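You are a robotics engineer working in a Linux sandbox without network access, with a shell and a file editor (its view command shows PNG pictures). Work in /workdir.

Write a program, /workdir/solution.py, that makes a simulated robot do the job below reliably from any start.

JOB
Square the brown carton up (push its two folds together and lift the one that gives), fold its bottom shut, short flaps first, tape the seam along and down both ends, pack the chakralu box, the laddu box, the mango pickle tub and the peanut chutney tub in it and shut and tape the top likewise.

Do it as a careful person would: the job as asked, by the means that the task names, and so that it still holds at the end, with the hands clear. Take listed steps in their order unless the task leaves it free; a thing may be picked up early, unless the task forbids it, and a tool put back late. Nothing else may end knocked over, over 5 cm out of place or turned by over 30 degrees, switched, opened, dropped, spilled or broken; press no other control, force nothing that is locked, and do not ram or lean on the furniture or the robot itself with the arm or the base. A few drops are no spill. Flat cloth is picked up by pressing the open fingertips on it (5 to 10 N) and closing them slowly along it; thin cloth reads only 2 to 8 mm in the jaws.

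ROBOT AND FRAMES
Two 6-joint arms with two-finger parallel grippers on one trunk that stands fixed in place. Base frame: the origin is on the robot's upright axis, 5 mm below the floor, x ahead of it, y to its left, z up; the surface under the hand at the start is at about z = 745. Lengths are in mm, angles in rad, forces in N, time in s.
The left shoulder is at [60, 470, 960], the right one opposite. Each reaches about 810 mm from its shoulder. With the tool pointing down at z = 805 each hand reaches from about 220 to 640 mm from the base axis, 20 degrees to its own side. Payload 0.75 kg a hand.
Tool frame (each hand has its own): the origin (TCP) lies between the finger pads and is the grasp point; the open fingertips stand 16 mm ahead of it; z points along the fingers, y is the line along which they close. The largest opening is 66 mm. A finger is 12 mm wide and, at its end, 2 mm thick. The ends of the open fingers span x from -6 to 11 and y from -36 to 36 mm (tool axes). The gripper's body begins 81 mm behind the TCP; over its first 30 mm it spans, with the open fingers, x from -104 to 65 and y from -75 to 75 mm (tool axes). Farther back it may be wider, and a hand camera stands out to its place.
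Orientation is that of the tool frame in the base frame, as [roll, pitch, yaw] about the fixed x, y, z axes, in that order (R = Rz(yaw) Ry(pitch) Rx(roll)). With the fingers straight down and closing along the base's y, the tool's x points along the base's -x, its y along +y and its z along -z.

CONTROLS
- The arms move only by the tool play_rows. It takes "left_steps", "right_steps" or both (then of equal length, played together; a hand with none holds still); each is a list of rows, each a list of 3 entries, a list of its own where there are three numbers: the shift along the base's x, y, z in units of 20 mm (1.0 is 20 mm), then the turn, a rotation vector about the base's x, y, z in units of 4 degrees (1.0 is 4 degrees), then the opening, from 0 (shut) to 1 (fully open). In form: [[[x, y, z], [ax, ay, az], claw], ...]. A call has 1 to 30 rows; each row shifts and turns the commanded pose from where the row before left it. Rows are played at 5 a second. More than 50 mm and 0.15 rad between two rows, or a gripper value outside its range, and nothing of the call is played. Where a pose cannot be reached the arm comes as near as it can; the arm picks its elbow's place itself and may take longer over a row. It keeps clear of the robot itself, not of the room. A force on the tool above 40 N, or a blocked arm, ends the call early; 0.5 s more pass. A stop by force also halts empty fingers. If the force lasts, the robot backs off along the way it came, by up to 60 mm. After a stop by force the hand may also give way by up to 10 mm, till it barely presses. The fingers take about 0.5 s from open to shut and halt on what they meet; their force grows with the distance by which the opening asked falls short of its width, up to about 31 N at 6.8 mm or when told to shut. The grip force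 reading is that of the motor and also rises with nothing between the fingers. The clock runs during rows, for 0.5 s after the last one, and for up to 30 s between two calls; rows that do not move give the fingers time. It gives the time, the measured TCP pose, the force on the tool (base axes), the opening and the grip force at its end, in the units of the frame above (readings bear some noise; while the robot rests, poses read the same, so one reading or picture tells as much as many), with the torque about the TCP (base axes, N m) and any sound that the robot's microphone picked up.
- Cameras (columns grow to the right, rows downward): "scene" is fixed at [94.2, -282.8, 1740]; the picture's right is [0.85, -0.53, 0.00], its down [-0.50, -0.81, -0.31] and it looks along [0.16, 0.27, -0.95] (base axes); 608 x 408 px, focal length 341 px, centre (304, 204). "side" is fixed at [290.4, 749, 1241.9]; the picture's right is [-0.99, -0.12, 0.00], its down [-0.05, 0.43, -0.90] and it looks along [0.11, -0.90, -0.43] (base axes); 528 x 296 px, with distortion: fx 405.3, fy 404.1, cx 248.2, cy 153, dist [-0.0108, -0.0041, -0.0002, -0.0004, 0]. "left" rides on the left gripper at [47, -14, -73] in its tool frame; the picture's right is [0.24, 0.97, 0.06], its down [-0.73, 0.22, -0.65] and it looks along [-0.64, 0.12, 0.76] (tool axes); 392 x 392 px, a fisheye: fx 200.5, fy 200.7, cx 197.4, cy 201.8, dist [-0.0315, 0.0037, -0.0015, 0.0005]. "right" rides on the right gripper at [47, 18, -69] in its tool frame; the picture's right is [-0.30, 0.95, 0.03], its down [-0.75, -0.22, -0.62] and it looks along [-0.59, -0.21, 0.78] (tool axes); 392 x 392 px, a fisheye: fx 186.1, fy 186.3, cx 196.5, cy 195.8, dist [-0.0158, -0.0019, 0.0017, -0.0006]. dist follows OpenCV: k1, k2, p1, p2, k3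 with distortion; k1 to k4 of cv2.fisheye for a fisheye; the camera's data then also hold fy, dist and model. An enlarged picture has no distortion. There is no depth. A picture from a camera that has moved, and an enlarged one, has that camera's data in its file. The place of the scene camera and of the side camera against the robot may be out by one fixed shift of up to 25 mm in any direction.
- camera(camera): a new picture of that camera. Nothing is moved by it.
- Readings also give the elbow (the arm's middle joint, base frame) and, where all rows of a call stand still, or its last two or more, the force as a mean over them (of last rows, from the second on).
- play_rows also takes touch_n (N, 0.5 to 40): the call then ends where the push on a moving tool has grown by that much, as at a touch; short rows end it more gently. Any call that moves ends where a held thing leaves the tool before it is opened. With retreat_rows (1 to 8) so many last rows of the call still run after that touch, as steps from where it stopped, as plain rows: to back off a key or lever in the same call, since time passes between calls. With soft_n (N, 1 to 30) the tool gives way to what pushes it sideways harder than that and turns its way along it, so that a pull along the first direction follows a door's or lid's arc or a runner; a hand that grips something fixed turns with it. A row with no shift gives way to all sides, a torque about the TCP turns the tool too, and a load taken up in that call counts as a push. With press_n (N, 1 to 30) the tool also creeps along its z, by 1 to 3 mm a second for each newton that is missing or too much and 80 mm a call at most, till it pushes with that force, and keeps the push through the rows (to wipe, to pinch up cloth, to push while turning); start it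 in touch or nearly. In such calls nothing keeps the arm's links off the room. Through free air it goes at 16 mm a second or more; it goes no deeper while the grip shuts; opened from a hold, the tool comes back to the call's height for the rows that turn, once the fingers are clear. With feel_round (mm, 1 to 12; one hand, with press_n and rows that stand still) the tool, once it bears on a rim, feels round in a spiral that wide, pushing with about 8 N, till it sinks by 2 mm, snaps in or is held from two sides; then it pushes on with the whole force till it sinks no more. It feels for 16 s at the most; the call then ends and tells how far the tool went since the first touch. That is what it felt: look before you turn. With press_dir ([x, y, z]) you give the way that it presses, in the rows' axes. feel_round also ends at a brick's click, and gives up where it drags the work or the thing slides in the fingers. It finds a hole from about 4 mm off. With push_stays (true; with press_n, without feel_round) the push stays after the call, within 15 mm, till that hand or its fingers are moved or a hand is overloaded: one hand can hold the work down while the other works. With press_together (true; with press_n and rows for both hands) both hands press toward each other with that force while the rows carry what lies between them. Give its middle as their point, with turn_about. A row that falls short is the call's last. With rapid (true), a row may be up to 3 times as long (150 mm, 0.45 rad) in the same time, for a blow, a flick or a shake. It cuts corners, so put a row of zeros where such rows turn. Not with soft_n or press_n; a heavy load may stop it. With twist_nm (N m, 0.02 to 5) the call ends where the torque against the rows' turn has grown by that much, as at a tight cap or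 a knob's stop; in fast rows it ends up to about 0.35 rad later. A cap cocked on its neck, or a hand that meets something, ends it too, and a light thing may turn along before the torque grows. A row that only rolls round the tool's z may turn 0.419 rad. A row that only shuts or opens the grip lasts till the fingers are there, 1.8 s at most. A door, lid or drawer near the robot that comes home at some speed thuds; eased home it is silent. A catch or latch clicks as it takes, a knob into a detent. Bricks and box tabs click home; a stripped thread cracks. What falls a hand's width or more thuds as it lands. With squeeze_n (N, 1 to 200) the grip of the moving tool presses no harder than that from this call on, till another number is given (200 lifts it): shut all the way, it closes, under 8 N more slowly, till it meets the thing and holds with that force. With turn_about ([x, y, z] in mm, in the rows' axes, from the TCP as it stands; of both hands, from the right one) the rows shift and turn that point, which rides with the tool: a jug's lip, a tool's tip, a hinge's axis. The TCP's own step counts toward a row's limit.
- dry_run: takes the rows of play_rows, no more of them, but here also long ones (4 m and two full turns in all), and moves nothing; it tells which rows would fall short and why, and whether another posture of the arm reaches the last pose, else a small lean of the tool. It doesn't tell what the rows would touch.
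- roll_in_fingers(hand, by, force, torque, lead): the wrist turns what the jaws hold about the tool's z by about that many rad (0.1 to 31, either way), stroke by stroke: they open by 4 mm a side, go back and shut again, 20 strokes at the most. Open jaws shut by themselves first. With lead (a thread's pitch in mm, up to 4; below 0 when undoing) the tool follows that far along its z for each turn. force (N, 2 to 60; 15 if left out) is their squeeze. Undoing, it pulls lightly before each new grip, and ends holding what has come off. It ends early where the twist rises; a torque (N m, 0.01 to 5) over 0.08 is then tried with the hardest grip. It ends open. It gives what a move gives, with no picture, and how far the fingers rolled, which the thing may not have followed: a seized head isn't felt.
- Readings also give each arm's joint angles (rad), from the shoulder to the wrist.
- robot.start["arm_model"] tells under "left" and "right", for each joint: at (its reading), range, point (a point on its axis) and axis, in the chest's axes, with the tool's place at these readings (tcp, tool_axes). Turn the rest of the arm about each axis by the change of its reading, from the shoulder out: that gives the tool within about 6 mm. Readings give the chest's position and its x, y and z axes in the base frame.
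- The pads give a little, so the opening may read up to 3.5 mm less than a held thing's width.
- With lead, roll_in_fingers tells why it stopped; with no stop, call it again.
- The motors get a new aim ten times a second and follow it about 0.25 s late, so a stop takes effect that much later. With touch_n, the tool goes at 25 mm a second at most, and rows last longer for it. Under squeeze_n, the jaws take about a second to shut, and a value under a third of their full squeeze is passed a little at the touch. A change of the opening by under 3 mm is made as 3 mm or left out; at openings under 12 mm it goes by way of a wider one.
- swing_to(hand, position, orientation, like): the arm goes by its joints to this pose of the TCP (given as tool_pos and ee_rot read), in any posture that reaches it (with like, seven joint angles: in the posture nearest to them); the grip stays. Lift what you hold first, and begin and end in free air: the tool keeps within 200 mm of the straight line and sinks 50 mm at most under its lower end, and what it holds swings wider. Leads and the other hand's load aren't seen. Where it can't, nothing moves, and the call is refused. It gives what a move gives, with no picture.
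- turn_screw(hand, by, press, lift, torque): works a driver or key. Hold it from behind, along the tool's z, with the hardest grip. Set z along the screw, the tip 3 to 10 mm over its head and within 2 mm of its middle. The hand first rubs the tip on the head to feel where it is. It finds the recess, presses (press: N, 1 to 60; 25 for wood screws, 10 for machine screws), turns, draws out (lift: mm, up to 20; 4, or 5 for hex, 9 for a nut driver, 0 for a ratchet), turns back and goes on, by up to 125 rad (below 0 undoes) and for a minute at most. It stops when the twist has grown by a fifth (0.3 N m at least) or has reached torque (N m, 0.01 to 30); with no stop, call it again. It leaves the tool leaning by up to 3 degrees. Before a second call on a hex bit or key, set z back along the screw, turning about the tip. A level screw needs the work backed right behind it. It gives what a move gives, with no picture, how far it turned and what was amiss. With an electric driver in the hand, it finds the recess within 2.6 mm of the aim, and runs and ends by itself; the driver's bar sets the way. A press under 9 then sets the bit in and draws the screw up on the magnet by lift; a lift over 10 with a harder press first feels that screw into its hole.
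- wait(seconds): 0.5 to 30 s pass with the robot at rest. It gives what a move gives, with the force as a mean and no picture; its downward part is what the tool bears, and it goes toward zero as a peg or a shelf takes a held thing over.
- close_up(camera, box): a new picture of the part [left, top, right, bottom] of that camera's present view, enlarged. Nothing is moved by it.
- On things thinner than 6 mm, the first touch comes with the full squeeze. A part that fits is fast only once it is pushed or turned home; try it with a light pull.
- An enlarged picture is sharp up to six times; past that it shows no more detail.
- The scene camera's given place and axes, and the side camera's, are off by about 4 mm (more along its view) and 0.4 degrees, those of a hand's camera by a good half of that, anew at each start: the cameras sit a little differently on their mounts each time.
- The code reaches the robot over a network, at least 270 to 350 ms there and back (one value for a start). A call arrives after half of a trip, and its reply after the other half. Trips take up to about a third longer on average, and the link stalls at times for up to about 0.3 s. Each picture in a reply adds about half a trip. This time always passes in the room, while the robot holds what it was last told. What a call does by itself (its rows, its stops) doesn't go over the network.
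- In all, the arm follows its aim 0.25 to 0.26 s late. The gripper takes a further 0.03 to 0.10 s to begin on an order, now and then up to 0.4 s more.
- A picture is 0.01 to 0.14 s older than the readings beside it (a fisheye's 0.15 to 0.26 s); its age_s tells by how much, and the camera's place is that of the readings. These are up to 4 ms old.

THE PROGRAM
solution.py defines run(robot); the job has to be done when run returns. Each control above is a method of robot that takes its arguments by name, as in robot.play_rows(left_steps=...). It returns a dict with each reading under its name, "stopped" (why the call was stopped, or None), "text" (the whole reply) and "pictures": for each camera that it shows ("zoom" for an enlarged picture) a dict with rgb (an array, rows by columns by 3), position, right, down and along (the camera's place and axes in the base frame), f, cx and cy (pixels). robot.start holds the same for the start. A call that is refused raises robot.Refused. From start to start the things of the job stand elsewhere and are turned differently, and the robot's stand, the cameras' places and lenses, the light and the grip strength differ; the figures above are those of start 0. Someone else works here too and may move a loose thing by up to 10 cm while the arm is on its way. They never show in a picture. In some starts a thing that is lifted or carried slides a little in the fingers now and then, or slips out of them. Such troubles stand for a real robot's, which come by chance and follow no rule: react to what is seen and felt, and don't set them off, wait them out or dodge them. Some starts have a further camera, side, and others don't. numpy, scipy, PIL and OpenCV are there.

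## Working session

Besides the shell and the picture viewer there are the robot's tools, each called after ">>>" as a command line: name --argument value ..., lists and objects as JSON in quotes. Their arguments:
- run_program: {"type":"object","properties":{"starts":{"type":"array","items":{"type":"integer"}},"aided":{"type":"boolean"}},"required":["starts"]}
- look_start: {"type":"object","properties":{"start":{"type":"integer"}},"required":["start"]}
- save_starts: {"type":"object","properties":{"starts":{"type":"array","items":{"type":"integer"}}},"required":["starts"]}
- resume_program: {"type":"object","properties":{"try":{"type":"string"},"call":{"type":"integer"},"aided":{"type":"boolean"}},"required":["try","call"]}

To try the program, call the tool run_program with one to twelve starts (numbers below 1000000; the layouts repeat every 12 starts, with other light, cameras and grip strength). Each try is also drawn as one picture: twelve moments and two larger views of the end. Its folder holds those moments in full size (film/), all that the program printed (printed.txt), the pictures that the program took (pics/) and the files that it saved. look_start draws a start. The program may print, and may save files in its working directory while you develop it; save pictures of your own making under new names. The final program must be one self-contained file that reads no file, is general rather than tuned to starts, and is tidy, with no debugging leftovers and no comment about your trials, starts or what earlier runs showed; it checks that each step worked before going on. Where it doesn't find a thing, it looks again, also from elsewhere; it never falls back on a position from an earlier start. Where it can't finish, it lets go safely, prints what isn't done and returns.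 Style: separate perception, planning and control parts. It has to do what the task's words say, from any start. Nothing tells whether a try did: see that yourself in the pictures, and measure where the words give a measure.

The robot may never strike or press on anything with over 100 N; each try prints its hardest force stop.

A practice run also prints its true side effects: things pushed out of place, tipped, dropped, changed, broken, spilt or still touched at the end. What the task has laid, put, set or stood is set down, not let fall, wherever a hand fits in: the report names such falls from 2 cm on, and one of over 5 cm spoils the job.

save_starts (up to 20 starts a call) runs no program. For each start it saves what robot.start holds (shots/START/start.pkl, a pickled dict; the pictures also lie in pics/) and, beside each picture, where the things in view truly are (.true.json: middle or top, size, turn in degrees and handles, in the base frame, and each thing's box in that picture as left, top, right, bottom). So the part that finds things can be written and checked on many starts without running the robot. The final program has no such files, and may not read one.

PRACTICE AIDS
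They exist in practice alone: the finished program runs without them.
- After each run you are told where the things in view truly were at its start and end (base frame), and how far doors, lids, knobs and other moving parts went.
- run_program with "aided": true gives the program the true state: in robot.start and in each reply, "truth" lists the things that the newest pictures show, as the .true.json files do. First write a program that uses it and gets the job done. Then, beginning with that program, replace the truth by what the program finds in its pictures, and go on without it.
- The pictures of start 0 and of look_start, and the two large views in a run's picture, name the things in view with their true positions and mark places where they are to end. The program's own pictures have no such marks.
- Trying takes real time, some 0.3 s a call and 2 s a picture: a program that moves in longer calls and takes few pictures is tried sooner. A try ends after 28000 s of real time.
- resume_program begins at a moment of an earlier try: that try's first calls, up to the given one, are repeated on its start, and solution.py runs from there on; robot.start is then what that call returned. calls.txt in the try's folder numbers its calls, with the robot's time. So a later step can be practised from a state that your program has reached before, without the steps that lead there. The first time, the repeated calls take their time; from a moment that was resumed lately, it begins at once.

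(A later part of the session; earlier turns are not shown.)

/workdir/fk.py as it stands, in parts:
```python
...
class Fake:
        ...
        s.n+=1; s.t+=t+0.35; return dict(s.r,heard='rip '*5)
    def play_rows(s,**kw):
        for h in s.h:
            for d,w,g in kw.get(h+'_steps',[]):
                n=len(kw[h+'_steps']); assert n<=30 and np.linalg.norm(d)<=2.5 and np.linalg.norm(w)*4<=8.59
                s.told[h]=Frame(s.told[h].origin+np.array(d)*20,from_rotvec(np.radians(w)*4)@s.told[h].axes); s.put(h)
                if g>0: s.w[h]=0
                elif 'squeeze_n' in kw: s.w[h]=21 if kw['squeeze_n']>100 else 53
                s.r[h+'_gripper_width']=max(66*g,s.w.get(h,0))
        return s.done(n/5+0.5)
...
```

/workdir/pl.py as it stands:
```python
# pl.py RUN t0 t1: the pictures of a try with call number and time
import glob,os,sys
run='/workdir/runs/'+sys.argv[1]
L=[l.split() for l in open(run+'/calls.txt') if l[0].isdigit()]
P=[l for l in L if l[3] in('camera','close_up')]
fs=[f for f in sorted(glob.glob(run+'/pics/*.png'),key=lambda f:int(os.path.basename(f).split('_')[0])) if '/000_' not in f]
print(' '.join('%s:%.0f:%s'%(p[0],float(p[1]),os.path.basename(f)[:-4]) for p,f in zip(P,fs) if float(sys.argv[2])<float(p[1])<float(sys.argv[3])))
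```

>>> run_program --starts '[120,121,122,123,124,125,126,127,128,129,130,131]'

```text
start 120: the program ran to its end; ended at 2152 s after 769 calls; force stops 0; side effects: none; picture: runs/108_start120/film.png
truly, at the start (base frame, mm): brown carton middle [362.0, -12.0, 747.0], turned -93.0 degrees; chakralu box middle [543.0, 200.0, 763.0], turned 178.0 degrees; brown carton inside top [317.0, -10.0, 824.0], turned -93.0 degrees; laddu box middle [318.0, 220.0, 762.0], turned -150.0 degrees; mango pickle tub middle [238.0, -368.0, 765.0], turned -81.0 degrees; peanut chutney tub middle [361.0, -332.0, 765.0], turned -88.0 degrees; brown carton back wall middle [355.0, -162.0, 756.0], turned to 178.0 degrees (shut 90.0, open 0.0); brown carton back top flap middle [443.0, -166.0, 756.0], turned to 0.0 degrees (shut 90.0, open 0.0); brown carton back bottom flap middle [266.0, -157.0, 756.0], turned to 0.0 degrees (shut 90.0, open 0.0); brown carton left bottom flap middle [279.0, 27.0, 753.0], turned to 0.0 degrees (shut 90.0, open 0.0); brown carton left wall middle [363.0, 23.0, 753.0], turned to 2.0 degrees (shut 90.0, open 0.0); brown carton front bottom flap middle [273.0, -8.0, 747.0], turned to 0.0 degrees (shut 90.0, open 0.0); brown carton left top flap middle [448.0, 19.0, 753.0], turned to 0.0 degrees (shut 90.0, open 0.0); brown carton front top flap middle [451.0, -16.0, 747.0], turned to 0.0 degrees (shut 90.0, open 0.0); red tape gun middle [429.0, -516.0, 774.0], turned -39.0 degrees
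truly, at the end (base frame, mm): brown carton middle [467.0, -131.0, 797.0], turned -52.0 degrees; chakralu box middle [479.0, -214.0, 770.0], turned -143.0 degrees; brown carton inside top [407.0, -178.0, 753.0], turned -52.0 degrees; laddu box middle [397.0, -105.0, 769.0], turned -142.0 degrees; mango pickle tub middle [435.0, -154.0, 768.0], turned 165.0 degrees; peanut chutney tub middle [376.0, -200.0, 768.0], turned 99.0 degrees; red tape gun middle [445.0, -524.0, 774.0], turned -39.0 degrees; brown carton back wall middle [347.0, -226.0, 797.0], turned to 90.1 degrees (shut 90.0, open 0.0); brown carton back top flap middle [377.0, -202.0, 848.0], turned to 90.2 degrees (shut 90.0, open 0.0); brown carton right top flap middle [452.0, -236.0, 844.0], turned to 90.0 degrees (shut 90.0, open 0.0); brown carton right wall middle [476.0, -266.0, 797.0], turned to 89.9 degrees (shut 90.0, open 0.0)
truly, parts that move: brown carton back wall turns from 90 (shut) to 0 (open) degrees: 178 at the start, 45 to 178 on the way, 90.1 at the end; brown carton back top flap turns from 90 (shut) to 0 (open) degrees: 0 at the start, -0.6 to 90.3 on the way, 90.2 at the end; brown carton back bottom flap turns from 90 (shut) to 0 (open) degrees: 0 at the start, 0 to 90.7 on the way, 90 at the end; brown carton left bottom flap turns from 90 (shut) to 0 (open) degrees: 0 at the start, 0 to 124.5 on the way, 89.7 at the end; brown carton left wall turns from 90 (shut) to 0 (open) degrees: 2 at the start, 2 to 135 on the way, 89.9 at the end; brown carton front bottom flap turns from 90 (shut) to 0 (open) degrees: 0 at the start, -0.6 to 90.3 on the way, 90 at the end; brown carton left top flap turns from 90 (shut) to 0 (open) degrees: 0 at the start, -1 to 123.6 on the way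, 90 at the end; brown carton front top flap turns from 90 (shut) to 0 (open) degrees: 0 at the start, -0.7 to 90.7 on the way, 90.3 at the end
The carton is packed and taped.

start 121: the program ran to its end; ended at 2231 s after 795 calls; force stops 0; side effects: none; picture: runs/108_start121/film.png
truly, at the start (base frame, mm): brown carton middle [414.0, 66.0, 738.0], turned -104.0 degrees; chakralu box middle [590.0, 280.0, 756.0], turned -1.0 degrees; brown carton inside top [370.0, 77.0, 815.0], turned -104.0 degrees; laddu box middle [387.0, 285.0, 755.0], turned 2.0 degrees; mango pickle tub middle [445.0, -371.0, 756.0], turned -57.0 degrees; peanut chutney tub middle [375.0, -293.0, 756.0], turned -87.0 degrees; brown carton back wall middle [378.0, -79.0, 747.0], turned to 178.0 degrees (shut 90.0, open 0.0); brown carton back top flap middle [465.0, -100.0, 747.0], turned to 0.0 degrees (shut 90.0, open 0.0); brown carton back bottom flap middle [292.0, -58.0, 747.0], turned to 0.0 degrees (shut 90.0, open 0.0); brown carton left bottom flap middle [339.0, 120.0, 744.0], turned to 0.0 degrees (shut 90.0, open 0.0); brown carton front bottom flap middle [327.0, 87.0, 738.0], turned to 0.0 degrees (shut 90.0, open 0.0); brown carton left wall middle [422.0, 101.0, 744.0], turned to 2.0 degrees (shut 90.0, open 0.0); brown carton front top flap middle [500.0, 45.0, 738.0], turned to 0.0 degrees (shut 90.0, open 0.0); brown carton left top flap middle [505.0, 81.0, 744.0], turned to 0.0 degrees (shut 90.0, open 0.0); red tape gun middle [683.0, -388.0, 765.0], turned 8.0 degrees
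truly, at the end (base frame, mm): brown carton middle [467.0, -135.0, 788.0], turned -52.0 degrees; chakralu box middle [474.0, -224.0, 763.0], turned 37.0 degrees; brown carton inside top [407.0, -182.0, 744.0], turned -52.0 degrees; laddu box middle [388.0, -106.0, 762.0], turned 39.0 degrees; mango pickle tub middle [437.0, -155.0, 759.0], turned -51.0 degrees; peanut chutney tub middle [376.0, -203.0, 759.0], turned 100.0 degrees; brown carton back wall middle [346.0, -229.0, 788.0], turned to 90.1 degrees (shut 90.0, open 0.0); brown carton back top flap middle [376.0, -206.0, 839.0], turned to 90.2 degrees (shut 90.0, open 0.0); brown carton right top flap middle [452.0, -240.0, 835.0], turned to 90.0 degrees (shut 90.0, open 0.0); brown carton right wall middle [476.0, -270.0, 788.0], turned to 89.9 degrees (shut 90.0, open 0.0)
truly, parts that move: brown carton back wall turns from 90 (shut) to 0 (open) degrees: 178 at the start, 45 to 178 on the way, 90.1 at the end; brown carton back top flap turns from 90 (shut) to 0 (open) degrees: 0 at the start, -0.5 to 90.3 on the way, 90.2 at the end; brown carton back bottom flap turns from 90 (shut) to 0 (open) degrees: 0 at the start, 0 to 90.6 on the way, 90 at the end; brown carton left bottom flap turns from 90 (shut) to 0 (open) degrees: 0 at the start, 0 to 124.3 on the way, 89.7 at the end; brown carton front bottom flap turns from 90 (shut) to 0 (open) degrees: 0 at the start, -0.9 to 90.3 on the way, 90 at the end; brown carton left wall turns from 90 (shut) to 0 (open) degrees: 2 at the start, 2 to 135 on the way, 89.9 at the end; brown carton front top flap turns from 90 (shut) to 0 (open) degrees: 0 at the start, -1.3 to 90.5 on the way, 90.3 at the end; brown carton left top flap turns from 90 (shut) to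 0 (open) degrees: 0 at the start, -0.4 to 123.1 on the way, 90 at the end
The carton is packed and taped.

start 122: the program ran to its end; ended at 2074 s after 729 calls; force stops 0; side effects: none; picture: runs/108_start122/film.png
truly, at the start (base frame, mm): brown carton middle [437.0, 61.0, 743.0], turned -82.0 degrees; chakralu box middle [386.0, 256.0, 759.0], turned -31.0 degrees; brown carton inside top [393.0, 54.0, 819.0], turned -82.0 degrees; laddu box middle [482.0, 213.0, 758.0], turned 0.0 degrees; mango pickle tub middle [313.0, -324.0, 760.0], turned -91.0 degrees; peanut chutney tub middle [239.0, -401.0, 760.0], turned -112.0 degrees; brown carton back bottom flap middle [371.0, -101.0, 752.0], turned to 0.0 degrees (shut 90.0, open 0.0); brown carton back wall middle [459.0, -88.0, 752.0], turned to 178.0 degrees (shut 90.0, open 0.0); brown carton back top flap middle [547.0, -75.0, 752.0], turned to 0.0 degrees (shut 90.0, open 0.0); brown carton front bottom flap middle [349.0, 48.0, 743.0], turned to 0.0 degrees (shut 90.0, open 0.0); brown carton left bottom flap middle [348.0, 83.0, 749.0], turned to 0.0 degrees (shut 90.0, open 0.0); brown carton left wall middle [432.0, 95.0, 749.0], turned to 2.0 degrees (shut 90.0, open 0.0); brown carton front top flap middle [525.0, 73.0, 743.0], turned to 0.0 degrees (shut 90.0, open 0.0); red tape gun middle [419.0, -451.0, 770.0], turned 74.0 degrees; brown carton left top flap middle [516.0, 108.0, 749.0], turned to 0.0 degrees (shut 90.0, open 0.0); carton leaflet middle [766.0, -100.0, 874.0], turned -97.0 degrees
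truly, at the end (base frame, mm): brown carton middle [474.0, -130.0, 793.0], turned -52.0 degrees; chakralu box middle [484.0, -213.0, 766.0], turned 38.0 degrees; brown carton inside top [414.0, -177.0, 749.0], turned -52.0 degrees; laddu box middle [401.0, -102.0, 765.0], turned -142.0 degrees; mango pickle tub middle [439.0, -152.0, 764.0], turned -116.0 degrees; peanut chutney tub middle [388.0, -197.0, 764.0], turned -46.0 degrees; red tape gun middle [427.0, -451.0, 770.0], turned 73.0 degrees; brown carton back wall middle [353.0, -224.0, 793.0], turned to 90.1 degrees (shut 90.0, open 0.0); brown carton back top flap middle [383.0, -201.0, 844.0], turned to 90.2 degrees (shut 90.0, open 0.0); brown carton right top flap middle [459.0, -235.0, 840.0], turned to 90.0 degrees (shut 90.0, open 0.0)
truly, parts that move: brown carton back bottom flap turns from 90 (shut) to 0 (open) degrees: 0 at the start, 0 to 90.6 on the way, 90 at the end; brown carton back wall turns from 90 (shut) to 0 (open) degrees: 178 at the start, 45 to 178 on the way, 90.1 at the end; brown carton back top flap turns from 90 (shut) to 0 (open) degrees: 0 at the start, -0.4 to 90.3 on the way, 90.2 at the end; brown carton front bottom flap turns from 90 (shut) to 0 (open) degrees: 0 at the start, -0.9 to 90.3 on the way, 90 at the end; brown carton left bottom flap turns from 90 (shut) to 0 (open) degrees: 0 at the start, 0 to 123.5 on the way, 89.7 at the end; brown carton left wall turns from 90 (shut) to 0 (open) degrees: 2 at the start, 2 to 135 on the way, 89.9 at the end; brown carton front top flap turns from 90 (shut) to 0 (open) degrees: 0 at the start, -1 to 90.5 on the way, 90.3 at the end; brown carton left top flap turns from 90 (shut) to 0 (open) degrees: 0 at the start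, -1.2 to 123.9 on the way, 90 at the end
The carton is packed and taped.

start 123: the program ran to its end; ended at 2279 s after 819 calls; force stops 0; side effects: none; picture: runs/108_start123/film.png
truly, at the start (base frame, mm): chakralu box middle [324.0, 263.0, 754.0], turned -19.0 degrees; brown carton inside top [361.0, -72.0, 815.0], turned -111.0 degrees; laddu box middle [302.0, -395.0, 753.0], turned -170.0 degrees; mango pickle tub middle [227.0, -347.0, 755.0], turned -100.0 degrees; peanut chutney tub middle [530.0, 184.0, 755.0], turned -77.0 degrees; brown carton left bottom flap middle [336.0, -25.0, 744.0], turned to 0.0 degrees (shut 90.0, open 0.0); brown carton front bottom flap middle [320.0, -56.0, 738.0], turned to 0.0 degrees (shut 90.0, open 0.0); brown carton back wall middle [349.0, -228.0, 747.0], turned to 178.0 degrees (shut 90.0, open 0.0); brown carton left wall middle [415.0, -55.0, 744.0], turned to 2.0 degrees (shut 90.0, open 0.0); brown carton back top flap middle [432.0, -260.0, 747.0], turned to 0.0 degrees (shut 90.0, open 0.0); brown carton right wall middle [336.0, -261.0, 741.0], turned to 2.0 degrees (shut 90.0, open 0.0); brown carton right top flap middle [416.0, -291.0, 741.0], turned to -0.0 degrees (shut 90.0, open 0.0); brown carton back bottom flap middle [266.0, -196.0, 747.0], turned to 0.0 degrees (shut 90.0, open 0.0); brown carton left top flap middle [495.0, -86.0, 744.0], turned to 0.0 degrees (shut 90.0, open 0.0); brown carton front top flap middle [486.0, -120.0, 738.0], turned to 0.0 degrees (shut 90.0, open 0.0); red tape gun middle [537.0, -444.0, 765.0], turned 44.0 degrees
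truly, at the end (base frame, mm): brown carton middle [469.0, -131.0, 789.0], turned -52.0 degrees; chakralu box middle [479.0, -214.0, 762.0], turned 38.0 degrees; brown carton inside top [409.0, -179.0, 744.0], turned -52.0 degrees; laddu box middle [392.0, -100.0, 761.0], turned -140.0 degrees; mango pickle tub middle [436.0, -154.0, 759.0], turned 146.0 degrees; peanut chutney tub middle [387.0, -202.0, 759.0], turned -96.0 degrees; brown carton back wall middle [348.0, -226.0, 789.0], turned to 90.1 degrees (shut 90.0, open 0.0); brown carton back top flap middle [378.0, -203.0, 839.0], turned to 90.2 degrees (shut 90.0, open 0.0); brown carton right top flap middle [454.0, -237.0, 835.0], turned to 90.0 degrees (shut 90.0, open 0.0)
truly, parts that move: brown carton left bottom flap turns from 90 (shut) to 0 (open) degrees: 0 at the start, 0 to 128.9 on the way, 89.7 at the end; brown carton front bottom flap turns from 90 (shut) to 0 (open) degrees: 0 at the start, -0.8 to 90.3 on the way, 90 at the end; brown carton back wall turns from 90 (shut) to 0 (open) degrees: 178 at the start, 45 to 178 on the way, 90.1 at the end; brown carton left wall turns from 90 (shut) to 0 (open) degrees: 2 at the start, 2 to 135 on the way, 89.9 at the end; brown carton back top flap turns from 90 (shut) to 0 (open) degrees: 0 at the start, -0.7 to 90.3 on the way, 90.2 at the end; brown carton right wall turns from 90 (shut) to 0 (open) degrees: 2 at the start, 2 to 135 on the way, 89.9 at the end; brown carton right top flap turns from 90 (shut) to 0 (open) degrees: -0 at the start, -0.3 to 131.1 on the way, 90 at the end; brown carton back bottom flap turns from 90 (shut) to 0 (open) degrees: 0 at the start, 0 to 90.5 on the way, 90 at the end
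The carton is packed and taped.

start 124: the program ran to its end; ended at 2389 s after 843 calls; force stops 0; side effects: none; picture: runs/108_start124/film.png
truly, at the start (base frame, mm): brown carton middle [389.0, 53.0, 740.0], turned -73.0 degrees; chakralu box middle [255.0, 243.0, 757.0], turned 15.0 degrees; brown carton inside top [346.0, 40.0, 817.0], turned -73.0 degrees; laddu box middle [404.0, 298.0, 756.0], turned -2.0 degrees; mango pickle tub middle [225.0, -286.0, 758.0], turned -56.0 degrees; peanut chutney tub middle [243.0, -365.0, 758.0], turned -86.0 degrees; brown carton back bottom flap middle [348.0, -116.0, 749.0], turned to 0.0 degrees (shut 90.0, open 0.0); brown carton back wall middle [433.0, -90.0, 749.0], turned to 178.0 degrees (shut 90.0, open 0.0); brown carton right top flap middle [524.0, -99.0, 743.0], turned to -0.0 degrees (shut 90.0, open 0.0); brown carton back top flap middle [518.0, -64.0, 749.0], turned to 0.0 degrees (shut 90.0, open 0.0); brown carton left bottom flap middle [297.0, 62.0, 747.0], turned to 0.0 degrees (shut 90.0, open 0.0); brown carton left wall middle [379.0, 87.0, 747.0], turned to 2.0 degrees (shut 90.0, open 0.0); brown carton front bottom flap middle [304.0, 27.0, 740.0], turned to 0.0 degrees (shut 90.0, open 0.0); red tape gun middle [542.0, -364.0, 767.0], turned -30.0 degrees; brown carton left top flap middle [460.0, 112.0, 747.0], turned to 0.0 degrees (shut 90.0, open 0.0); brown carton front top flap middle [474.0, 79.0, 740.0], turned to 0.0 degrees (shut 90.0, open 0.0)
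truly, at the end (base frame, mm): brown carton middle [490.0, -74.0, 791.0], turned -58.0 degrees; chakralu box middle [491.0, -160.0, 765.0], turned 32.0 degrees; brown carton inside top [425.0, -114.0, 746.0], turned -58.0 degrees; laddu box middle [420.0, -42.0, 764.0], turned -146.0 degrees; mango pickle tub middle [458.0, -95.0, 761.0], turned -176.0 degrees; peanut chutney tub middle [396.0, -133.0, 761.0], turned -26.0 degrees
truly, parts that move: brown carton back bottom flap turns from 90 (shut) to 0 (open) degrees: 0 at the start, 0 to 90.5 on the way, 90 at the end; brown carton back wall turns from 90 (shut) to 0 (open) degrees: 178 at the start, 45 to 178 on the way, 90.1 at the end; brown carton right top flap turns from 90 (shut) to 0 (open) degrees: -0 at the start, -0 to 129.4 on the way, 90 at the end; brown carton back top flap turns from 90 (shut) to 0 (open) degrees: 0 at the start, -1.6 to 90.3 on the way, 90.2 at the end; brown carton left bottom flap turns from 90 (shut) to 0 (open) degrees: 0 at the start, 0 to 124.4 on the way, 89.7 at the end; brown carton left wall turns from 90 (shut) to 0 (open) degrees: 2 at the start, 2 to 135 on the way, 89.9 at the end; brown carton front bottom flap turns from 90 (shut) to 0 (open) degrees: 0 at the start, -0.5 to 90.3 on the way, 90 at the end; brown carton left top flap turns from 90 (shut) to 0 (open) degrees: 0 at the start, 0 to 126.8 on the way, 90 at the end
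The carton is packed and taped.

start 125: the program ran to its end; ended at 2399 s after 886 calls; force stops 0; side effects: none; picture: runs/108_start125/film.png
truly, at the start (base frame, mm): chakralu box middle [428.0, 282.0, 758.0], turned -16.0 degrees; brown carton inside top [422.0, 76.0, 817.0], turned -80.0 degrees; laddu box middle [561.0, 305.0, 757.0], turned 19.0 degrees; mango pickle tub middle [372.0, -268.0, 757.0], turned -38.0 degrees; peanut chutney tub middle [465.0, -295.0, 757.0], turned -96.0 degrees; brown carton back bottom flap middle [404.0, -79.0, 749.0], turned to 0.0 degrees (shut 90.0, open 0.0); brown carton right bottom flap middle [413.0, -113.0, 742.0], turned to -0.0 degrees (shut 90.0, open 0.0); brown carton left bottom flap middle [377.0, 104.0, 746.0], turned to 0.0 degrees (shut 90.0, open 0.0); brown carton back wall middle [491.0, -65.0, 749.0], turned to 178.0 degrees (shut 90.0, open 0.0); brown carton right wall middle [497.0, -100.0, 742.0], turned to 2.0 degrees (shut 90.0, open 0.0); brown carton left wall middle [461.0, 118.0, 746.0], turned to 2.0 degrees (shut 90.0, open 0.0); brown carton front bottom flap middle [379.0, 68.0, 740.0], turned to 0.0 degrees (shut 90.0, open 0.0); brown carton left top flap middle [544.0, 132.0, 746.0], turned to 0.0 degrees (shut 90.0, open 0.0); brown carton back top flap middle [579.0, -50.0, 749.0], turned to 0.0 degrees (shut 90.0, open 0.0); brown carton right top flap middle [581.0, -85.0, 742.0], turned to -0.0 degrees (shut 90.0, open 0.0); brown carton front top flap middle [554.0, 98.0, 740.0], turned to 0.0 degrees (shut 90.0, open 0.0)
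truly, at the end (base frame, mm): brown carton middle [484.0, -75.0, 790.0], turned -58.0 degrees; chakralu box middle [483.0, -161.0, 765.0], turned 33.0 degrees; brown carton inside top [419.0, -115.0, 746.0], turned -58.0 degrees; laddu box middle [408.0, -40.0, 764.0], turned 32.0 degrees; mango pickle tub middle [451.0, -91.0, 761.0], turned -35.0 degrees; peanut chutney tub middle [385.0, -135.0, 761.0], turned 85.0 degrees
truly, parts that move: brown carton back bottom flap turns from 90 (shut) to 0 (open) degrees: 0 at the start, 0 to 90.5 on the way, 90 at the end; brown carton right bottom flap turns from 90 (shut) to 0 (open) degrees: -0 at the start, -0 to 131 on the way, 89.7 at the end; brown carton left bottom flap turns from 90 (shut) to 0 (open) degrees: 0 at the start, 0 to 129.5 on the way, 89.7 at the end; brown carton back wall turns from 90 (shut) to 0 (open) degrees: 178 at the start, 45 to 178 on the way, 90 at the end; brown carton right wall turns from 90 (shut) to 0 (open) degrees: 2 at the start, 2 to 135 on the way, 90 at the end; brown carton left wall turns from 90 (shut) to 0 (open) degrees: 2 at the start, 2 to 135 on the way, 90 at the end; brown carton front bottom flap turns from 90 (shut) to 0 (open) degrees: 0 at the start, -0.7 to 90.3 on the way, 90 at the end; brown carton left top flap turns from 90 (shut) to 0 (open) degrees: 0 at the start, -0.5 to 128.4 on the way, 90 at the end
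Trying to tape the bottom: the mango pickle tub is in the way.
The carton is packed and taped.

start 126: the program ran to its end; ended at 2336 s after 840 calls; force stops 0; side effects: none; picture: runs/108_start126/film.png
truly, at the start (base frame, mm): brown carton middle [452.0, 68.0, 746.0], turned -113.0 degrees; chakralu box middle [492.0, 277.0, 765.0], turned -174.0 degrees; brown carton inside top [411.0, 85.0, 823.0], turned -113.0 degrees; laddu box middle [307.0, 266.0, 763.0], turned -167.0 degrees; mango pickle tub middle [349.0, -254.0, 764.0], turned -78.0 degrees; peanut chutney tub middle [306.0, -375.0, 764.0], turned -58.0 degrees; brown carton left bottom flap middle [388.0, 133.0, 752.0], turned to 0.0 degrees (shut 90.0, open 0.0); brown carton front bottom flap middle [371.0, 103.0, 746.0], turned to 0.0 degrees (shut 90.0, open 0.0); brown carton left wall middle [466.0, 100.0, 752.0], turned to 2.0 degrees (shut 90.0, open 0.0); brown carton back bottom flap middle [312.0, -35.0, 755.0], turned to 0.0 degrees (shut 90.0, open 0.0); brown carton back wall middle [394.0, -70.0, 755.0], turned to 178.0 degrees (shut 90.0, open 0.0); brown carton left top flap middle [544.0, 67.0, 752.0], turned to 0.0 degrees (shut 90.0, open 0.0); brown carton front top flap middle [534.0, 34.0, 746.0], turned to 0.0 degrees (shut 90.0, open 0.0); brown carton back top flap middle [476.0, -105.0, 755.0], turned to 0.0 degrees (shut 90.0, open 0.0); red tape gun middle [550.0, -309.0, 773.0], turned 48.0 degrees; carton leaflet middle [744.0, 56.0, 877.0], turned -94.0 degrees
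truly, at the end (base frame, mm): brown carton middle [484.0, -72.0, 797.0], turned -58.0 degrees; chakralu box middle [484.0, -162.0, 772.0], turned -147.0 degrees; brown carton inside top [419.0, -113.0, 752.0], turned -58.0 degrees; laddu box middle [406.0, -39.0, 771.0], turned 35.0 degrees; mango pickle tub middle [451.0, -89.0, 767.0], turned -82.0 degrees; peanut chutney tub middle [387.0, -131.0, 767.0], turned 92.0 degrees
truly, parts that move: brown carton left bottom flap turns from 90 (shut) to 0 (open) degrees: 0 at the start, 0 to 131.7 on the way, 89.7 at the end; brown carton front bottom flap turns from 90 (shut) to 0 (open) degrees: 0 at the start, -0.9 to 90.3 on the way, 90 at the end; brown carton left wall turns from 90 (shut) to 0 (open) degrees: 2 at the start, 2 to 135 on the way, 89.8 at the end; brown carton back bottom flap turns from 90 (shut) to 0 (open) degrees: 0 at the start, 0 to 90.6 on the way, 90 at the end; brown carton back wall turns from 90 (shut) to 0 (open) degrees: 178 at the start, 45 to 178 on the way, 90.2 at the end; brown carton left top flap turns from 90 (shut) to 0 (open) degrees: 0 at the start, 0 to 127.7 on the way, 90 at the end; brown carton front top flap turns from 90 (shut) to 0 (open) degrees: 0 at the start, -0.6 to 90.7 on the way, 90.3 at the end; brown carton back top flap turns from 90 (shut) to 0 (open) degrees: 0 at the start, -0.6 to 90.3 on the way, 90.1 at the end
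The carton is packed and taped.

start 127: the program ran to its end; ended at 2341 s after 823 calls; force stops 0; side effects: none; picture: runs/108_start127/film.png
truly, at the start (base frame, mm): chakralu box middle [352.0, 273.0, 757.0], turned 14.0 degrees; brown carton inside top [295.0, 76.0, 817.0], turned -84.0 degrees; laddu box middle [308.0, -376.0, 756.0], turned 166.0 degrees; mango pickle tub middle [484.0, 275.0, 758.0], turned -62.0 degrees; peanut chutney tub middle [468.0, -323.0, 758.0], turned -86.0 degrees; brown carton back wall middle [354.0, -69.0, 749.0], turned to 178.0 degrees (shut 90.0, open 0.0); brown carton right wall middle [358.0, -104.0, 743.0], turned to 2.0 degrees (shut 90.0, open 0.0); brown carton back bottom flap middle [266.0, -78.0, 749.0], turned to 0.0 degrees (shut 90.0, open 0.0); brown carton right bottom flap middle [273.0, -112.0, 743.0], turned to -0.0 degrees (shut 90.0, open 0.0); brown carton back top flap middle [443.0, -60.0, 749.0], turned to 0.0 degrees (shut 90.0, open 0.0); brown carton right top flap middle [442.0, -95.0, 743.0], turned to -0.0 degrees (shut 90.0, open 0.0); brown carton left wall middle [336.0, 115.0, 747.0], turned to 2.0 degrees (shut 90.0, open 0.0); brown carton left top flap middle [420.0, 124.0, 747.0], turned to 0.0 degrees (shut 90.0, open 0.0); brown carton left bottom flap middle [251.0, 107.0, 747.0], turned to 0.0 degrees (shut 90.0, open 0.0); brown carton front top flap middle [428.0, 89.0, 740.0], turned to 0.0 degrees (shut 90.0, open 0.0); brown carton front bottom flap middle [251.0, 71.0, 740.0], turned to 0.0 degrees (shut 90.0, open 0.0)
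truly, at the end (base frame, mm): brown carton middle [467.0, -131.0, 791.0], turned -52.0 degrees; chakralu box middle [476.0, -216.0, 764.0], turned -140.0 degrees; brown carton inside top [406.0, -178.0, 746.0], turned -52.0 degrees; laddu box middle [391.0, -101.0, 763.0], turned -141.0 degrees; mango pickle tub middle [439.0, -159.0, 762.0], turned 123.0 degrees; peanut chutney tub middle [383.0, -195.0, 762.0], turned -111.0 degrees; red tape gun middle [411.0, -448.0, 767.0], turned 34.0 degrees; brown carton back wall middle [346.0, -226.0, 791.0], turned to 90.1 degrees (shut 90.0, open 0.0); brown carton back top flap middle [376.0, -202.0, 841.0], turned to 90.2 degrees (shut 90.0, open 0.0); brown carton right top flap middle [452.0, -236.0, 838.0], turned to 90.0 degrees (shut 90.0, open 0.0)
truly, parts that move: brown carton back wall turns from 90 (shut) to 0 (open) degrees: 178 at the start, 45 to 178 on the way, 90.1 at the end; brown carton right wall turns from 90 (shut) to 0 (open) degrees: 2 at the start, 2 to 135 on the way, 89.9 at the end; brown carton back bottom flap turns from 90 (shut) to 0 (open) degrees: 0 at the start, 0 to 90.5 on the way, 90 at the end; brown carton right bottom flap turns from 90 (shut) to 0 (open) degrees: -0 at the start, -0 to 131.5 on the way, 89.7 at the end; brown carton back top flap turns from 90 (shut) to 0 (open) degrees: 0 at the start, -0.4 to 90.3 on the way, 90.2 at the end; brown carton right top flap turns from 90 (shut) to 0 (open) degrees: -0 at the start, -0.2 to 131.6 on the way, 90 at the end; brown carton left wall turns from 90 (shut) to 0 (open) degrees: 2 at the start, 2 to 135 on the way, 89.9 at the end; brown carton left top flap turns from 90 (shut) to 0 (open) degrees: 0 at the start, 0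 to 121.9 on the way, 90 at the end
The carton is packed and taped.

start 128: the program ran to its end; ended at 2236 s after 794 calls; force stops 0; side effects: none; picture: runs/108_start128/film.png
truly, at the start (base frame, mm): chakralu box middle [411.0, 295.0, 750.0], turned -8.0 degrees; brown carton inside top [355.0, 38.0, 809.0], turned -87.0 degrees; laddu box middle [504.0, 370.0, 749.0], turned -25.0 degrees; mango pickle tub middle [329.0, -281.0, 750.0], turned -72.0 degrees; peanut chutney tub middle [447.0, -258.0, 750.0], turned -67.0 degrees; brown carton left wall middle [397.0, 75.0, 739.0], turned to 2.0 degrees (shut 90.0, open 0.0); brown carton left bottom flap middle [313.0, 71.0, 739.0], turned to 0.0 degrees (shut 90.0, open 0.0); brown carton left top flap middle [482.0, 79.0, 739.0], turned to 0.0 degrees (shut 90.0, open 0.0); brown carton front bottom flap middle [310.0, 36.0, 733.0], turned to 0.0 degrees (shut 90.0, open 0.0); brown carton back bottom flap middle [317.0, -114.0, 742.0], turned to 0.0 degrees (shut 90.0, open 0.0); brown carton right bottom flap middle [323.0, -149.0, 735.0], turned to -0.0 degrees (shut 90.0, open 0.0); brown carton front top flap middle [488.0, 44.0, 733.0], turned to 0.0 degrees (shut 90.0, open 0.0); brown carton back wall middle [406.0, -110.0, 742.0], turned to 178.0 degrees (shut 90.0, open 0.0); brown carton right wall middle [408.0, -145.0, 735.0], turned to 2.0 degrees (shut 90.0, open 0.0); brown carton back top flap middle [495.0, -105.0, 742.0], turned to 0.0 degrees (shut 90.0, open 0.0); brown carton right top flap middle [493.0, -141.0, 735.0], turned to -0.0 degrees (shut 90.0, open 0.0)
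truly, at the end (base frame, mm): brown carton middle [479.0, -76.0, 783.0], turned -58.0 degrees; chakralu box middle [479.0, -163.0, 757.0], turned 32.0 degrees; brown carton inside top [414.0, -116.0, 739.0], turned -58.0 degrees; laddu box middle [408.0, -43.0, 756.0], turned 33.0 degrees; mango pickle tub middle [448.0, -94.0, 753.0], turned -103.0 degrees; peanut chutney tub middle [385.0, -135.0, 753.0], turned 113.0 degrees
truly, parts that move: brown carton left wall turns from 90 (shut) to 0 (open) degrees: 2 at the start, 2 to 135 on the way, 89.8 at the end; brown carton left bottom flap turns from 90 (shut) to 0 (open) degrees: 0 at the start, 0 to 125 on the way, 89.7 at the end; brown carton left top flap turns from 90 (shut) to 0 (open) degrees: 0 at the start, 0 to 122.1 on the way, 90 at the end; brown carton front bottom flap turns from 90 (shut) to 0 (open) degrees: 0 at the start, -0.9 to 90.3 on the way, 90 at the end; brown carton back bottom flap turns from 90 (shut) to 0 (open) degrees: 0 at the start, 0 to 90.6 on the way, 90 at the end; brown carton right bottom flap turns from 90 (shut) to 0 (open) degrees: -0 at the start, -0 to 127.5 on the way, 89.7 at the end; brown carton front top flap turns from 90 (shut) to 0 (open) degrees: 0 at the start, -0.8 to 90.4 on the way, 90.3 at the end; brown carton back wall turns from 90 (shut) to 0 (open) degrees: 178 at the start, 45 to 178 on the way, 90.2 at the end
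Trying to tape the top: an arm did not get where it was sent.
The carton is packed and taped.

start 129: the program ran to its end; ended at 2048 s after 765 calls; force stops 0; side effects: none; picture: runs/108_start129/film.png
truly, at the start (base frame, mm): brown carton middle [337.0, 58.0, 737.0], turned -89.0 degrees; chakralu box middle [312.0, 256.0, 755.0], turned 34.0 degrees; brown carton inside top [293.0, 57.0, 813.0], turned -89.0 degrees; laddu box middle [430.0, 250.0, 754.0], turned 27.0 degrees; mango pickle tub middle [353.0, -395.0, 754.0], turned -113.0 degrees; peanut chutney tub middle [242.0, -296.0, 754.0], turned -69.0 degrees; brown carton back wall middle [341.0, -92.0, 746.0], turned to 178.0 degrees (shut 90.0, open 0.0); brown carton left top flap middle [421.0, 95.0, 743.0], turned to 0.0 degrees (shut 90.0, open 0.0); brown carton left wall middle [336.0, 93.0, 743.0], turned to 2.0 degrees (shut 90.0, open 0.0); brown carton back bottom flap middle [252.0, -94.0, 746.0], turned to 0.0 degrees (shut 90.0, open 0.0); brown carton back top flap middle [430.0, -90.0, 746.0], turned to 0.0 degrees (shut 90.0, open 0.0); brown carton front top flap middle [426.0, 60.0, 737.0], turned to 0.0 degrees (shut 90.0, open 0.0); brown carton left bottom flap middle [252.0, 91.0, 743.0], turned to 0.0 degrees (shut 90.0, open 0.0); brown carton front bottom flap middle [248.0, 56.0, 737.0], turned to 0.0 degrees (shut 90.0, open 0.0); carton leaflet middle [732.0, -4.0, 867.0], turned -89.0 degrees; red tape gun middle [560.0, -366.0, 764.0], turned -45.0 degrees
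truly, at the end (base frame, mm): brown carton middle [381.0, -22.0, 787.0], turned -55.0 degrees; chakralu box middle [385.0, -108.0, 762.0], turned 35.0 degrees; brown carton inside top [318.0, -65.0, 743.0], turned -55.0 degrees; laddu box middle [304.0, 13.0, 761.0], turned -146.0 degrees; mango pickle tub middle [349.0, -40.0, 757.0], turned -110.0 degrees; peanut chutney tub middle [288.0, -87.0, 757.0], turned 25.0 degrees
truly, parts that move: brown carton back wall turns from 90 (shut) to 0 (open) degrees: 178 at the start, 45 to 178 on the way, 90.1 at the end; brown carton left top flap turns from 90 (shut) to 0 (open) degrees: 0 at the start, -0.2 to 125 on the way, 89.7 at the end; brown carton left wall turns from 90 (shut) to 0 (open) degrees: 2 at the start, 2 to 135 on the way, 89.9 at the end; brown carton back bottom flap turns from 90 (shut) to 0 (open) degrees: 0 at the start, 0 to 90.6 on the way, 90 at the end; brown carton back top flap turns from 90 (shut) to 0 (open) degrees: 0 at the start, 0 to 90.3 on the way, 90 at the end; brown carton front top flap turns from 90 (shut) to 0 (open) degrees: 0 at the start, -0.5 to 90.6 on the way, 88.2 at the end; brown carton left bottom flap turns from 90 (shut) to 0 (open) degrees: 0 at the start, 0 to 123.4 on the way, 89.7 at the end; brown carton front bottom flap turns from 90 (shut) to 0 (open) degrees: 0 at the start, -0.8 to 90.3 on the way, 90 at the end
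Trying to tape the top: no tape was heard to come off the roll.
Trying to tape the top: the left hand has no room or reach for clasping.
Trying to tape the top: the left hand has no room or reach for clasping.
Trying to tape the top: the left hand has no room or reach for clasping.
Trying to tape the top: the left hand has no room or reach for clasping.
Trying to tape the top: the left hand has no room or reach for clasping.
Trying to tape the top: the left hand has no room or reach for clasping.
Trying to tape the top: the left hand has no room or reach for clasping.
Not done: tape the top; put the tape gun back.

start 130: the program ran to its end; ended at 2129 s after 773 calls; force stops 0; side effects: none; picture: runs/108_start130/film.png
truly, at the start (base frame, mm): brown carton middle [431.0, -4.0, 739.0], turned -82.0 degrees; chakralu box middle [413.0, 253.0, 756.0], turned 13.0 degrees; brown carton inside top [387.0, -11.0, 816.0], turned -82.0 degrees; laddu box middle [531.0, 275.0, 755.0], turned 45.0 degrees; mango pickle tub middle [351.0, -387.0, 757.0], turned -74.0 degrees; peanut chutney tub middle [430.0, -307.0, 757.0], turned -84.0 degrees; brown carton left wall middle [426.0, 31.0, 746.0], turned to 2.0 degrees (shut 90.0, open 0.0); brown carton left bottom flap middle [342.0, 18.0, 746.0], turned to 0.0 degrees (shut 90.0, open 0.0); brown carton left top flap middle [510.0, 43.0, 746.0], turned to 0.0 degrees (shut 90.0, open 0.0); brown carton front bottom flap middle [343.0, -17.0, 739.0], turned to 0.0 degrees (shut 90.0, open 0.0); brown carton back bottom flap middle [365.0, -165.0, 748.0], turned to 0.0 degrees (shut 90.0, open 0.0); brown carton front top flap middle [519.0, 9.0, 739.0], turned to 0.0 degrees (shut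 90.0, open 0.0); brown carton right bottom flap middle [374.0, -200.0, 742.0], turned to -0.0 degrees (shut 90.0, open 0.0); brown carton back wall middle [453.0, -152.0, 748.0], turned to 178.0 degrees (shut 90.0, open 0.0); brown carton back top flap middle [541.0, -139.0, 748.0], turned to 0.0 degrees (shut 90.0, open 0.0); brown carton right top flap middle [542.0, -175.0, 742.0], turned to -0.0 degrees (shut 90.0, open 0.0)
truly, at the end (base frame, mm): brown carton middle [479.0, -130.0, 790.0], turned -52.0 degrees; chakralu box middle [488.0, -213.0, 763.0], turned -143.0 degrees; brown carton inside top [419.0, -177.0, 745.0], turned -52.0 degrees; laddu box middle [404.0, -103.0, 762.0], turned 40.0 degrees; mango pickle tub middle [448.0, -149.0, 760.0], turned -96.0 degrees; peanut chutney tub middle [389.0, -200.0, 760.0], turned 101.0 degrees; brown carton back wall middle [358.0, -225.0, 790.0], turned to 90.1 degrees (shut 90.0, open 0.0); brown carton back top flap middle [388.0, -202.0, 840.0], turned to 90.2 degrees (shut 90.0, open 0.0); brown carton right top flap middle [464.0, -235.0, 836.0], turned to 90.0 degrees (shut 90.0, open 0.0)
truly, parts that move: brown carton left wall turns from 90 (shut) to 0 (open) degrees: 2 at the start, 2 to 135 on the way, 89.9 at the end; brown carton left bottom flap turns from 90 (shut) to 0 (open) degrees: 0 at the start, 0 to 130 on the way, 89.7 at the end; brown carton left top flap turns from 90 (shut) to 0 (open) degrees: 0 at the start, -0.3 to 130.8 on the way, 90 at the end; brown carton front bottom flap turns from 90 (shut) to 0 (open) degrees: 0 at the start, -0.6 to 90.3 on the way, 90 at the end; brown carton back bottom flap turns from 90 (shut) to 0 (open) degrees: 0 at the start, 0 to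 90.7 on the way, 90 at the end; brown carton front top flap turns from 90 (shut) to 0 (open) degrees: 0 at the start, -0.6 to 90.8 on the way, 90.3 at the end; brown carton right bottom flap turns from 90 (shut) to 0 (open) degrees: -0 at the start, -0 to 132.6 on the way, 89.7 at the end; brown carton back wall turns from 90 (shut) to 0 (open) degrees: 178 at the start, 45 to 178 on the way, 90.1 at the end
Trying to tape the bottom: an arm did not get where it was sent.
The carton is packed and taped.

start 131: the program ran to its end; ended at 2413 s after 882 calls; force stops 0; side effects: none; picture: runs/108_start131/film.png
truly, at the start (base frame, mm): chakralu box middle [569.0, 262.0, 762.0], turned -157.0 degrees; brown carton inside top [402.0, 43.0, 820.0], turned -79.0 degrees; laddu box middle [435.0, 316.0, 760.0], turned -155.0 degrees; mango pickle tub middle [531.0, -264.0, 761.0], turned -56.0 degrees; peanut chutney tub middle [350.0, -313.0, 761.0], turned -83.0 degrees; brown carton left bottom flap middle [356.0, 70.0, 750.0], turned to 0.0 degrees (shut 90.0, open 0.0); brown carton front bottom flap middle [359.0, 35.0, 744.0], turned to 0.0 degrees (shut 90.0, open 0.0); brown carton left wall middle [440.0, 86.0, 750.0], turned to 2.0 degrees (shut 90.0, open 0.0); brown carton left top flap middle [523.0, 101.0, 750.0], turned to 0.0 degrees (shut 90.0, open 0.0); brown carton front top flap middle [533.0, 67.0, 744.0], turned to 0.0 degrees (shut 90.0, open 0.0); brown carton back bottom flap middle [386.0, -113.0, 753.0], turned to 0.0 degrees (shut 90.0, open 0.0); brown carton right bottom flap middle [397.0, -146.0, 746.0], turned to -0.0 degrees (shut 90.0, open 0.0); brown carton back wall middle [474.0, -96.0, 753.0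], turned to 178.0 degrees (shut 90.0, open 0.0); brown carton right wall middle [480.0, -131.0, 746.0], turned to 2.0 degrees (shut 90.0, open 0.0); brown carton back top flap middle [561.0, -80.0, 753.0], turned to 0.0 degrees (shut 90.0, open 0.0); brown carton right top flap middle [564.0, -115.0, 746.0], turned to -0.0 degrees (shut 90.0, open 0.0)
truly, at the end (base frame, mm): brown carton middle [481.0, -73.0, 794.0], turned -58.0 degrees; chakralu box middle [482.0, -163.0, 769.0], turned -147.0 degrees; brown carton inside top [416.0, -114.0, 750.0], turned -58.0 degrees; laddu box middle [404.0, -42.0, 768.0], turned 34.0 degrees; mango pickle tub middle [447.0, -94.0, 765.0], turned -55.0 degrees; peanut chutney tub middle [383.0, -137.0, 765.0], turned 67.0 degrees; red tape gun middle [481.0, -430.0, 771.0], turned -2.0 degrees
truly, parts that move: brown carton left bottom flap turns from 90 (shut) to 0 (open) degrees: 0 at the start, 0 to 124.9 on the way, 89.7 at the end; brown carton front bottom flap turns from 90 (shut) to 0 (open) degrees: 0 at the start, -0.6 to 90.6 on the way, 90 at the end; brown carton left wall turns from 90 (shut) to 0 (open) degrees: 2 at the start, 2 to 135 on the way, 90 at the end; brown carton left top flap turns from 90 (shut) to 0 (open) degrees: 0 at the start, 0 to 125.7 on the way, 90 at the end; brown carton front top flap turns from 90 (shut) to 0 (open) degrees: 0 at the start, -0.7 to 90.6 on the way, 90.3 at the end; brown carton back bottom flap turns from 90 (shut) to 0 (open) degrees: 0 at the start, 0 to 90.5 on the way, 90 at the end; brown carton right bottom flap turns from 90 (shut) to 0 (open) degrees: -0 at the start, -0 to 132.3 on the way, 89.7 at the end; brown carton back wall turns from 90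 (shut) to 0 (open) degrees: 178 at the start, 45 to 178 on the way, 90 at the end
The carton is packed and taped.
```

```bash
cd /workdir; python3 pl.py 108_start129 1820 2000; sed -n '668,725p' runs/108_start129/calls.txt | tr '\n' ';' | sed 's/ s / /g; s/play_rows/p/g'; ls runs/108_start129/film
```

```text
653:1820:718_zoom 660:1844:725_zoom 662:1846:727_right 665:1849:730_right 680:1904:746_zoom 682:1910:748_zoom 683:1910:749_right
668 1854.7 wait;669 1858.3 p;670 1861.9 p;671 1869.8 p;672 1876.0 p;673 1882.0 p;674 1888.0 p;675 1893.8 p;676 1899.0 p;677 1900.2 swing_to;678 1902.5 p;679 1904.0 p;680 1904.2 close_up;681 1909.2 p;682 1909.5 close_up;683 1910.0 camera;684 1913.5 p;685 1915.3 p;686 1917.1 p;687 1919.3 p;688 1921.1 p;689 1922.9 p;690 1925.1 p;691 1926.9 p;692 1928.7 p;693 1933.9 p;694 1939.1 p;695 1944.4 p;696 1949.4 p;697 1953.4 p;698 1957.2 p;699 1962.2 p;700 1964.6 p;701 1965.6 swing_to;702 1967.5 p;703 1968.5 swing_to;704 1971.8 p;705 1973.0 swing_to;706 1978.0 p;707 1984.0 p;708 1988.2 p;709 1991.8 p;710 1995.6 p;711 1997.0 p;712 1998.4 p;713 2000.6 p;714 2006.6 p;715 2006.9 close_up;716 2007.8 close_up;717 2008.3 close_up;718 2009.1 close_up;719 2009.5 close_up;720 2010.9 p;721 2011.9 swing_to;722 2012.9 p;723 2013.9 swing_to;724 2014.2 close_up;725 2014.7 close_up;00_0s.png
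01_50s.png
02_103s.png
03_167s.png
04_277s.png
05_440s.png
06_705s.png
07_903s.png
08_1115s.png
09_1378s.png
10_1700s.png
11_2048s.png
```

View /workdir/runs/108_start129/film.png

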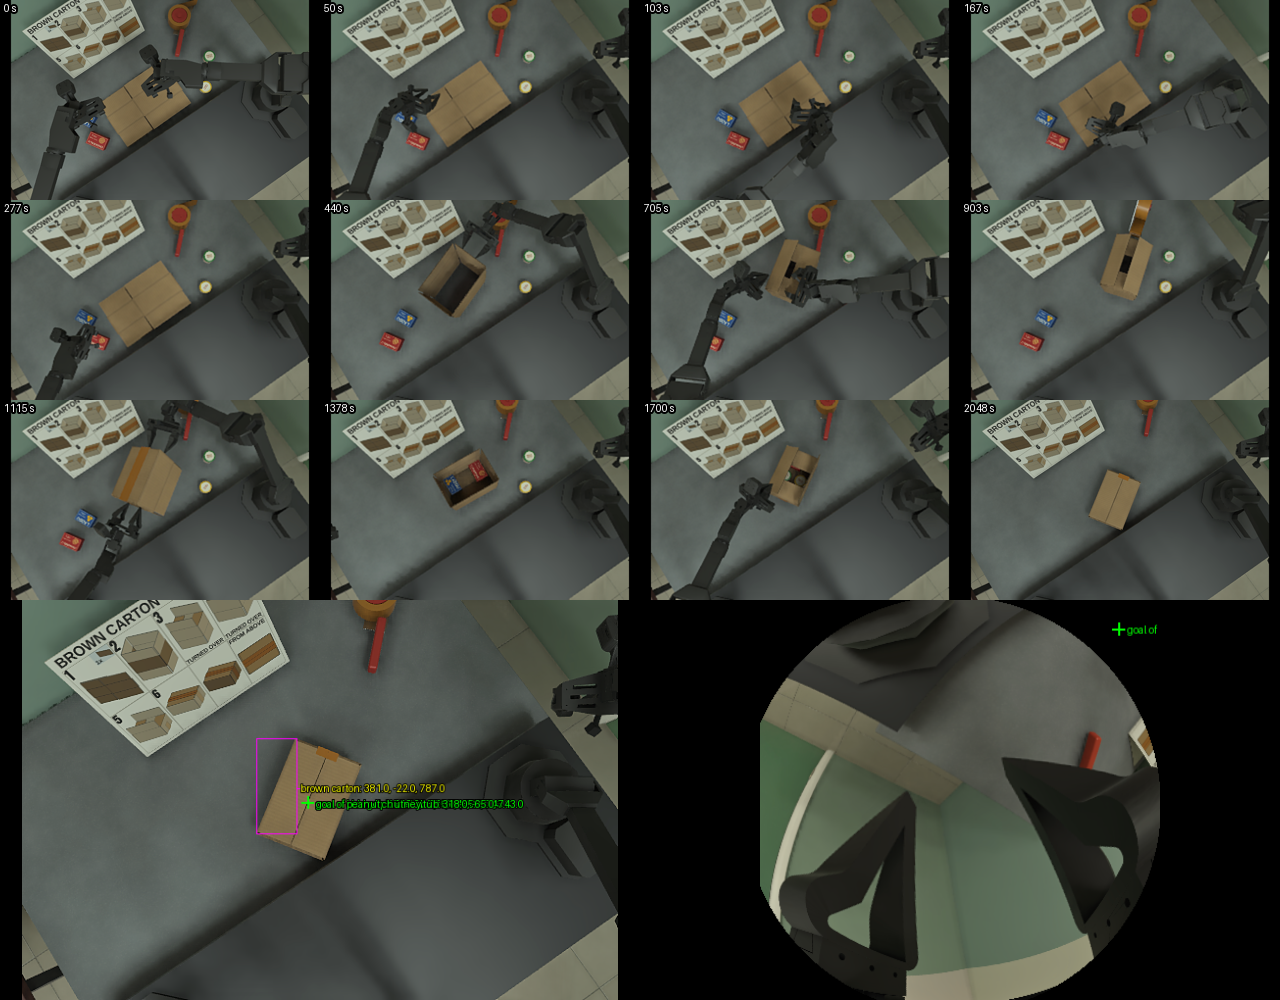

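```bash
cd /workdir && f(){ sed -n "$2" runs/$1/calls.txt | tr '\n' ';' | sed 's/ s / /g; s/play_rows/p/g; s/close_up/z/g; s/swing_to/SW/g; s/\.[0-9]//g'; echo; echo; }; python3 pl.py 108_start128 1750 2300 | tr ' ' '\n' | grep -v zoom | tr '\n' ' '; echo; f 108_start128 680,770p; python3 pl.py 108_start130 700 1200 | tr ' ' '\n' | grep -v zoom | tr '\n' ' '; echo; f 108_start130 300,400p; grep -h "did not get where" runs/{09[1-9],10[0-7]}_*/log.txt runs/10[56]*/printed.txt | head; grep -h -B3 "did not get where" runs/{09[3-9],10[0-7]}_*/log.txt | cut -c1-260 | head -20
```

```text
668:1889:735_right 671:1892:738_right 689:1946:757_right 751:2126:820_left 756:2142:826_right 778:2204:848_right 783:2213:853_right 
680 1923 p;681 1929 p;682 1934 p;683 1935 SW;684 1938 p;685 1939 p;686 1940 z;687 1945 p;688 1945 z;689 1946 camera;690 1949 p;691 1951 p;692 1953 p;693 1955 p;694 1957 p;695 1959 p;696 1962 p;697 1963 p;698 1965 p;699 1971 p;700 1976 p;701 1981 p;702 1986 p;703 1990 p;704 1994 p;705 1999 p;706 2005 p;707 2009 p;708 2014 p;709 2018 p;710 2021 p;711 2023 p;712 2024 p;713 2026 p;714 2028 p;715 2030 p;716 2033 p;717 2034 p;718 2036 p;719 2039 p;720 2042 p;721 2046 p;722 2048 p;723 2052 p;724 2053 SW;725 2058 p;726 2066 p;727 2072 p;728 2073 p;729 2074 SW;730 2075 p;731 2077 SW;732 2081 p;733 2082 SW;734 2087 p;735 2091 p;736 2095 p;737 2099 p;738 2100 p;739 2102 p;740 2104 p;741 2106 p;742 2107 SW;743 2113 p;744 2114 z;745 2115 z;746 2115 z;747 2116 z;748 2120 p;749 2124 p;750 2125 wait;751 2126 camera;752 2130 p;753 2134 p;754 2140 p;755 2141 wait;756 2142 camera;757 2148 p;758 2148 z;759 2153 p;760 2157 p;761 2162 p;762 2164 SW;763 2167 p;764 2167 z;765 2169 p;766 2173 p;767 2175 p;768 2175 z;769 2180 p;770 2184 p;

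314:820:367_right 319:828:372_right 336:881:390_right 401:1072:459_left 407:1089:465_right 
300 785 p;301 785 z;302 790 p;303 793 p;304 796 p;305 798 SW;306 803 p;307 807 p;308 811 p;309 812 SW;310 815 p;311 817 p;312 818 z;313 819 wait;314 820 camera;315 821 p;316 824 p;317 826 p;318 827 wait;319 828 camera;320 830 p;321 832 p;322 833 wait;323 837 p;324 841 p;325 847 p;326 852 p;327 857 p;328 858 SW;329 863 p;330 867 p;331 871 p;332 874 p;333 874 z;334 879 p;335 880 z;336 880 camera;337 884 p;338 886 p;339 888 p;340 890 p;341 892 p;342 894 p;343 896 p;344 898 p;345 900 p;346 905 p;347 910 p;348 915 p;349 921 p;350 925 p;351 929 p;352 934 p;353 939 p;354 943 p;355 948 p;356 952 p;357 957 p;358 959 p;359 961 p;360 963 p;361 965 p;362 966 p;363 968 p;364 970 p;365 972 p;366 974 p;367 979 p;368 983 p;369 985 p;370 986 p;371 990 p;372 994 p;373 1001 p;374 1006 p;375 1007 p;376 1008 SW;377 1009 p;378 1011 SW;379 1016 p;380 1017 SW;381 1023 p;382 1028 p;383 1032 p;384 1036 p;385 1040 p;386 1041 p;387 1043 p;388 1045 p;389 1048 p;390 1051 p;391 1052 SW;392 1057 p;393 1060 p;394 1060 z;395 1061 z;396 1062 z;397 1062 z;398 1066 p;399 1070 p;400 1071 wait;

#704 !! Trying to tape the top: an arm did not get where it was sent.
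#697   see tape [ 432.2 -517.2  775.1] -39.1 | err [ 1.2 -0.2  1.1] -0.1 tilt 0 [137, 162] r20
#698      reach r [3.5 0.2 0.3] F8 w46
#702      lift r [-0.   1.3 -0.1] F7 w22
#704 !! Trying to tape the top: an arm did not get where it was sent.
```

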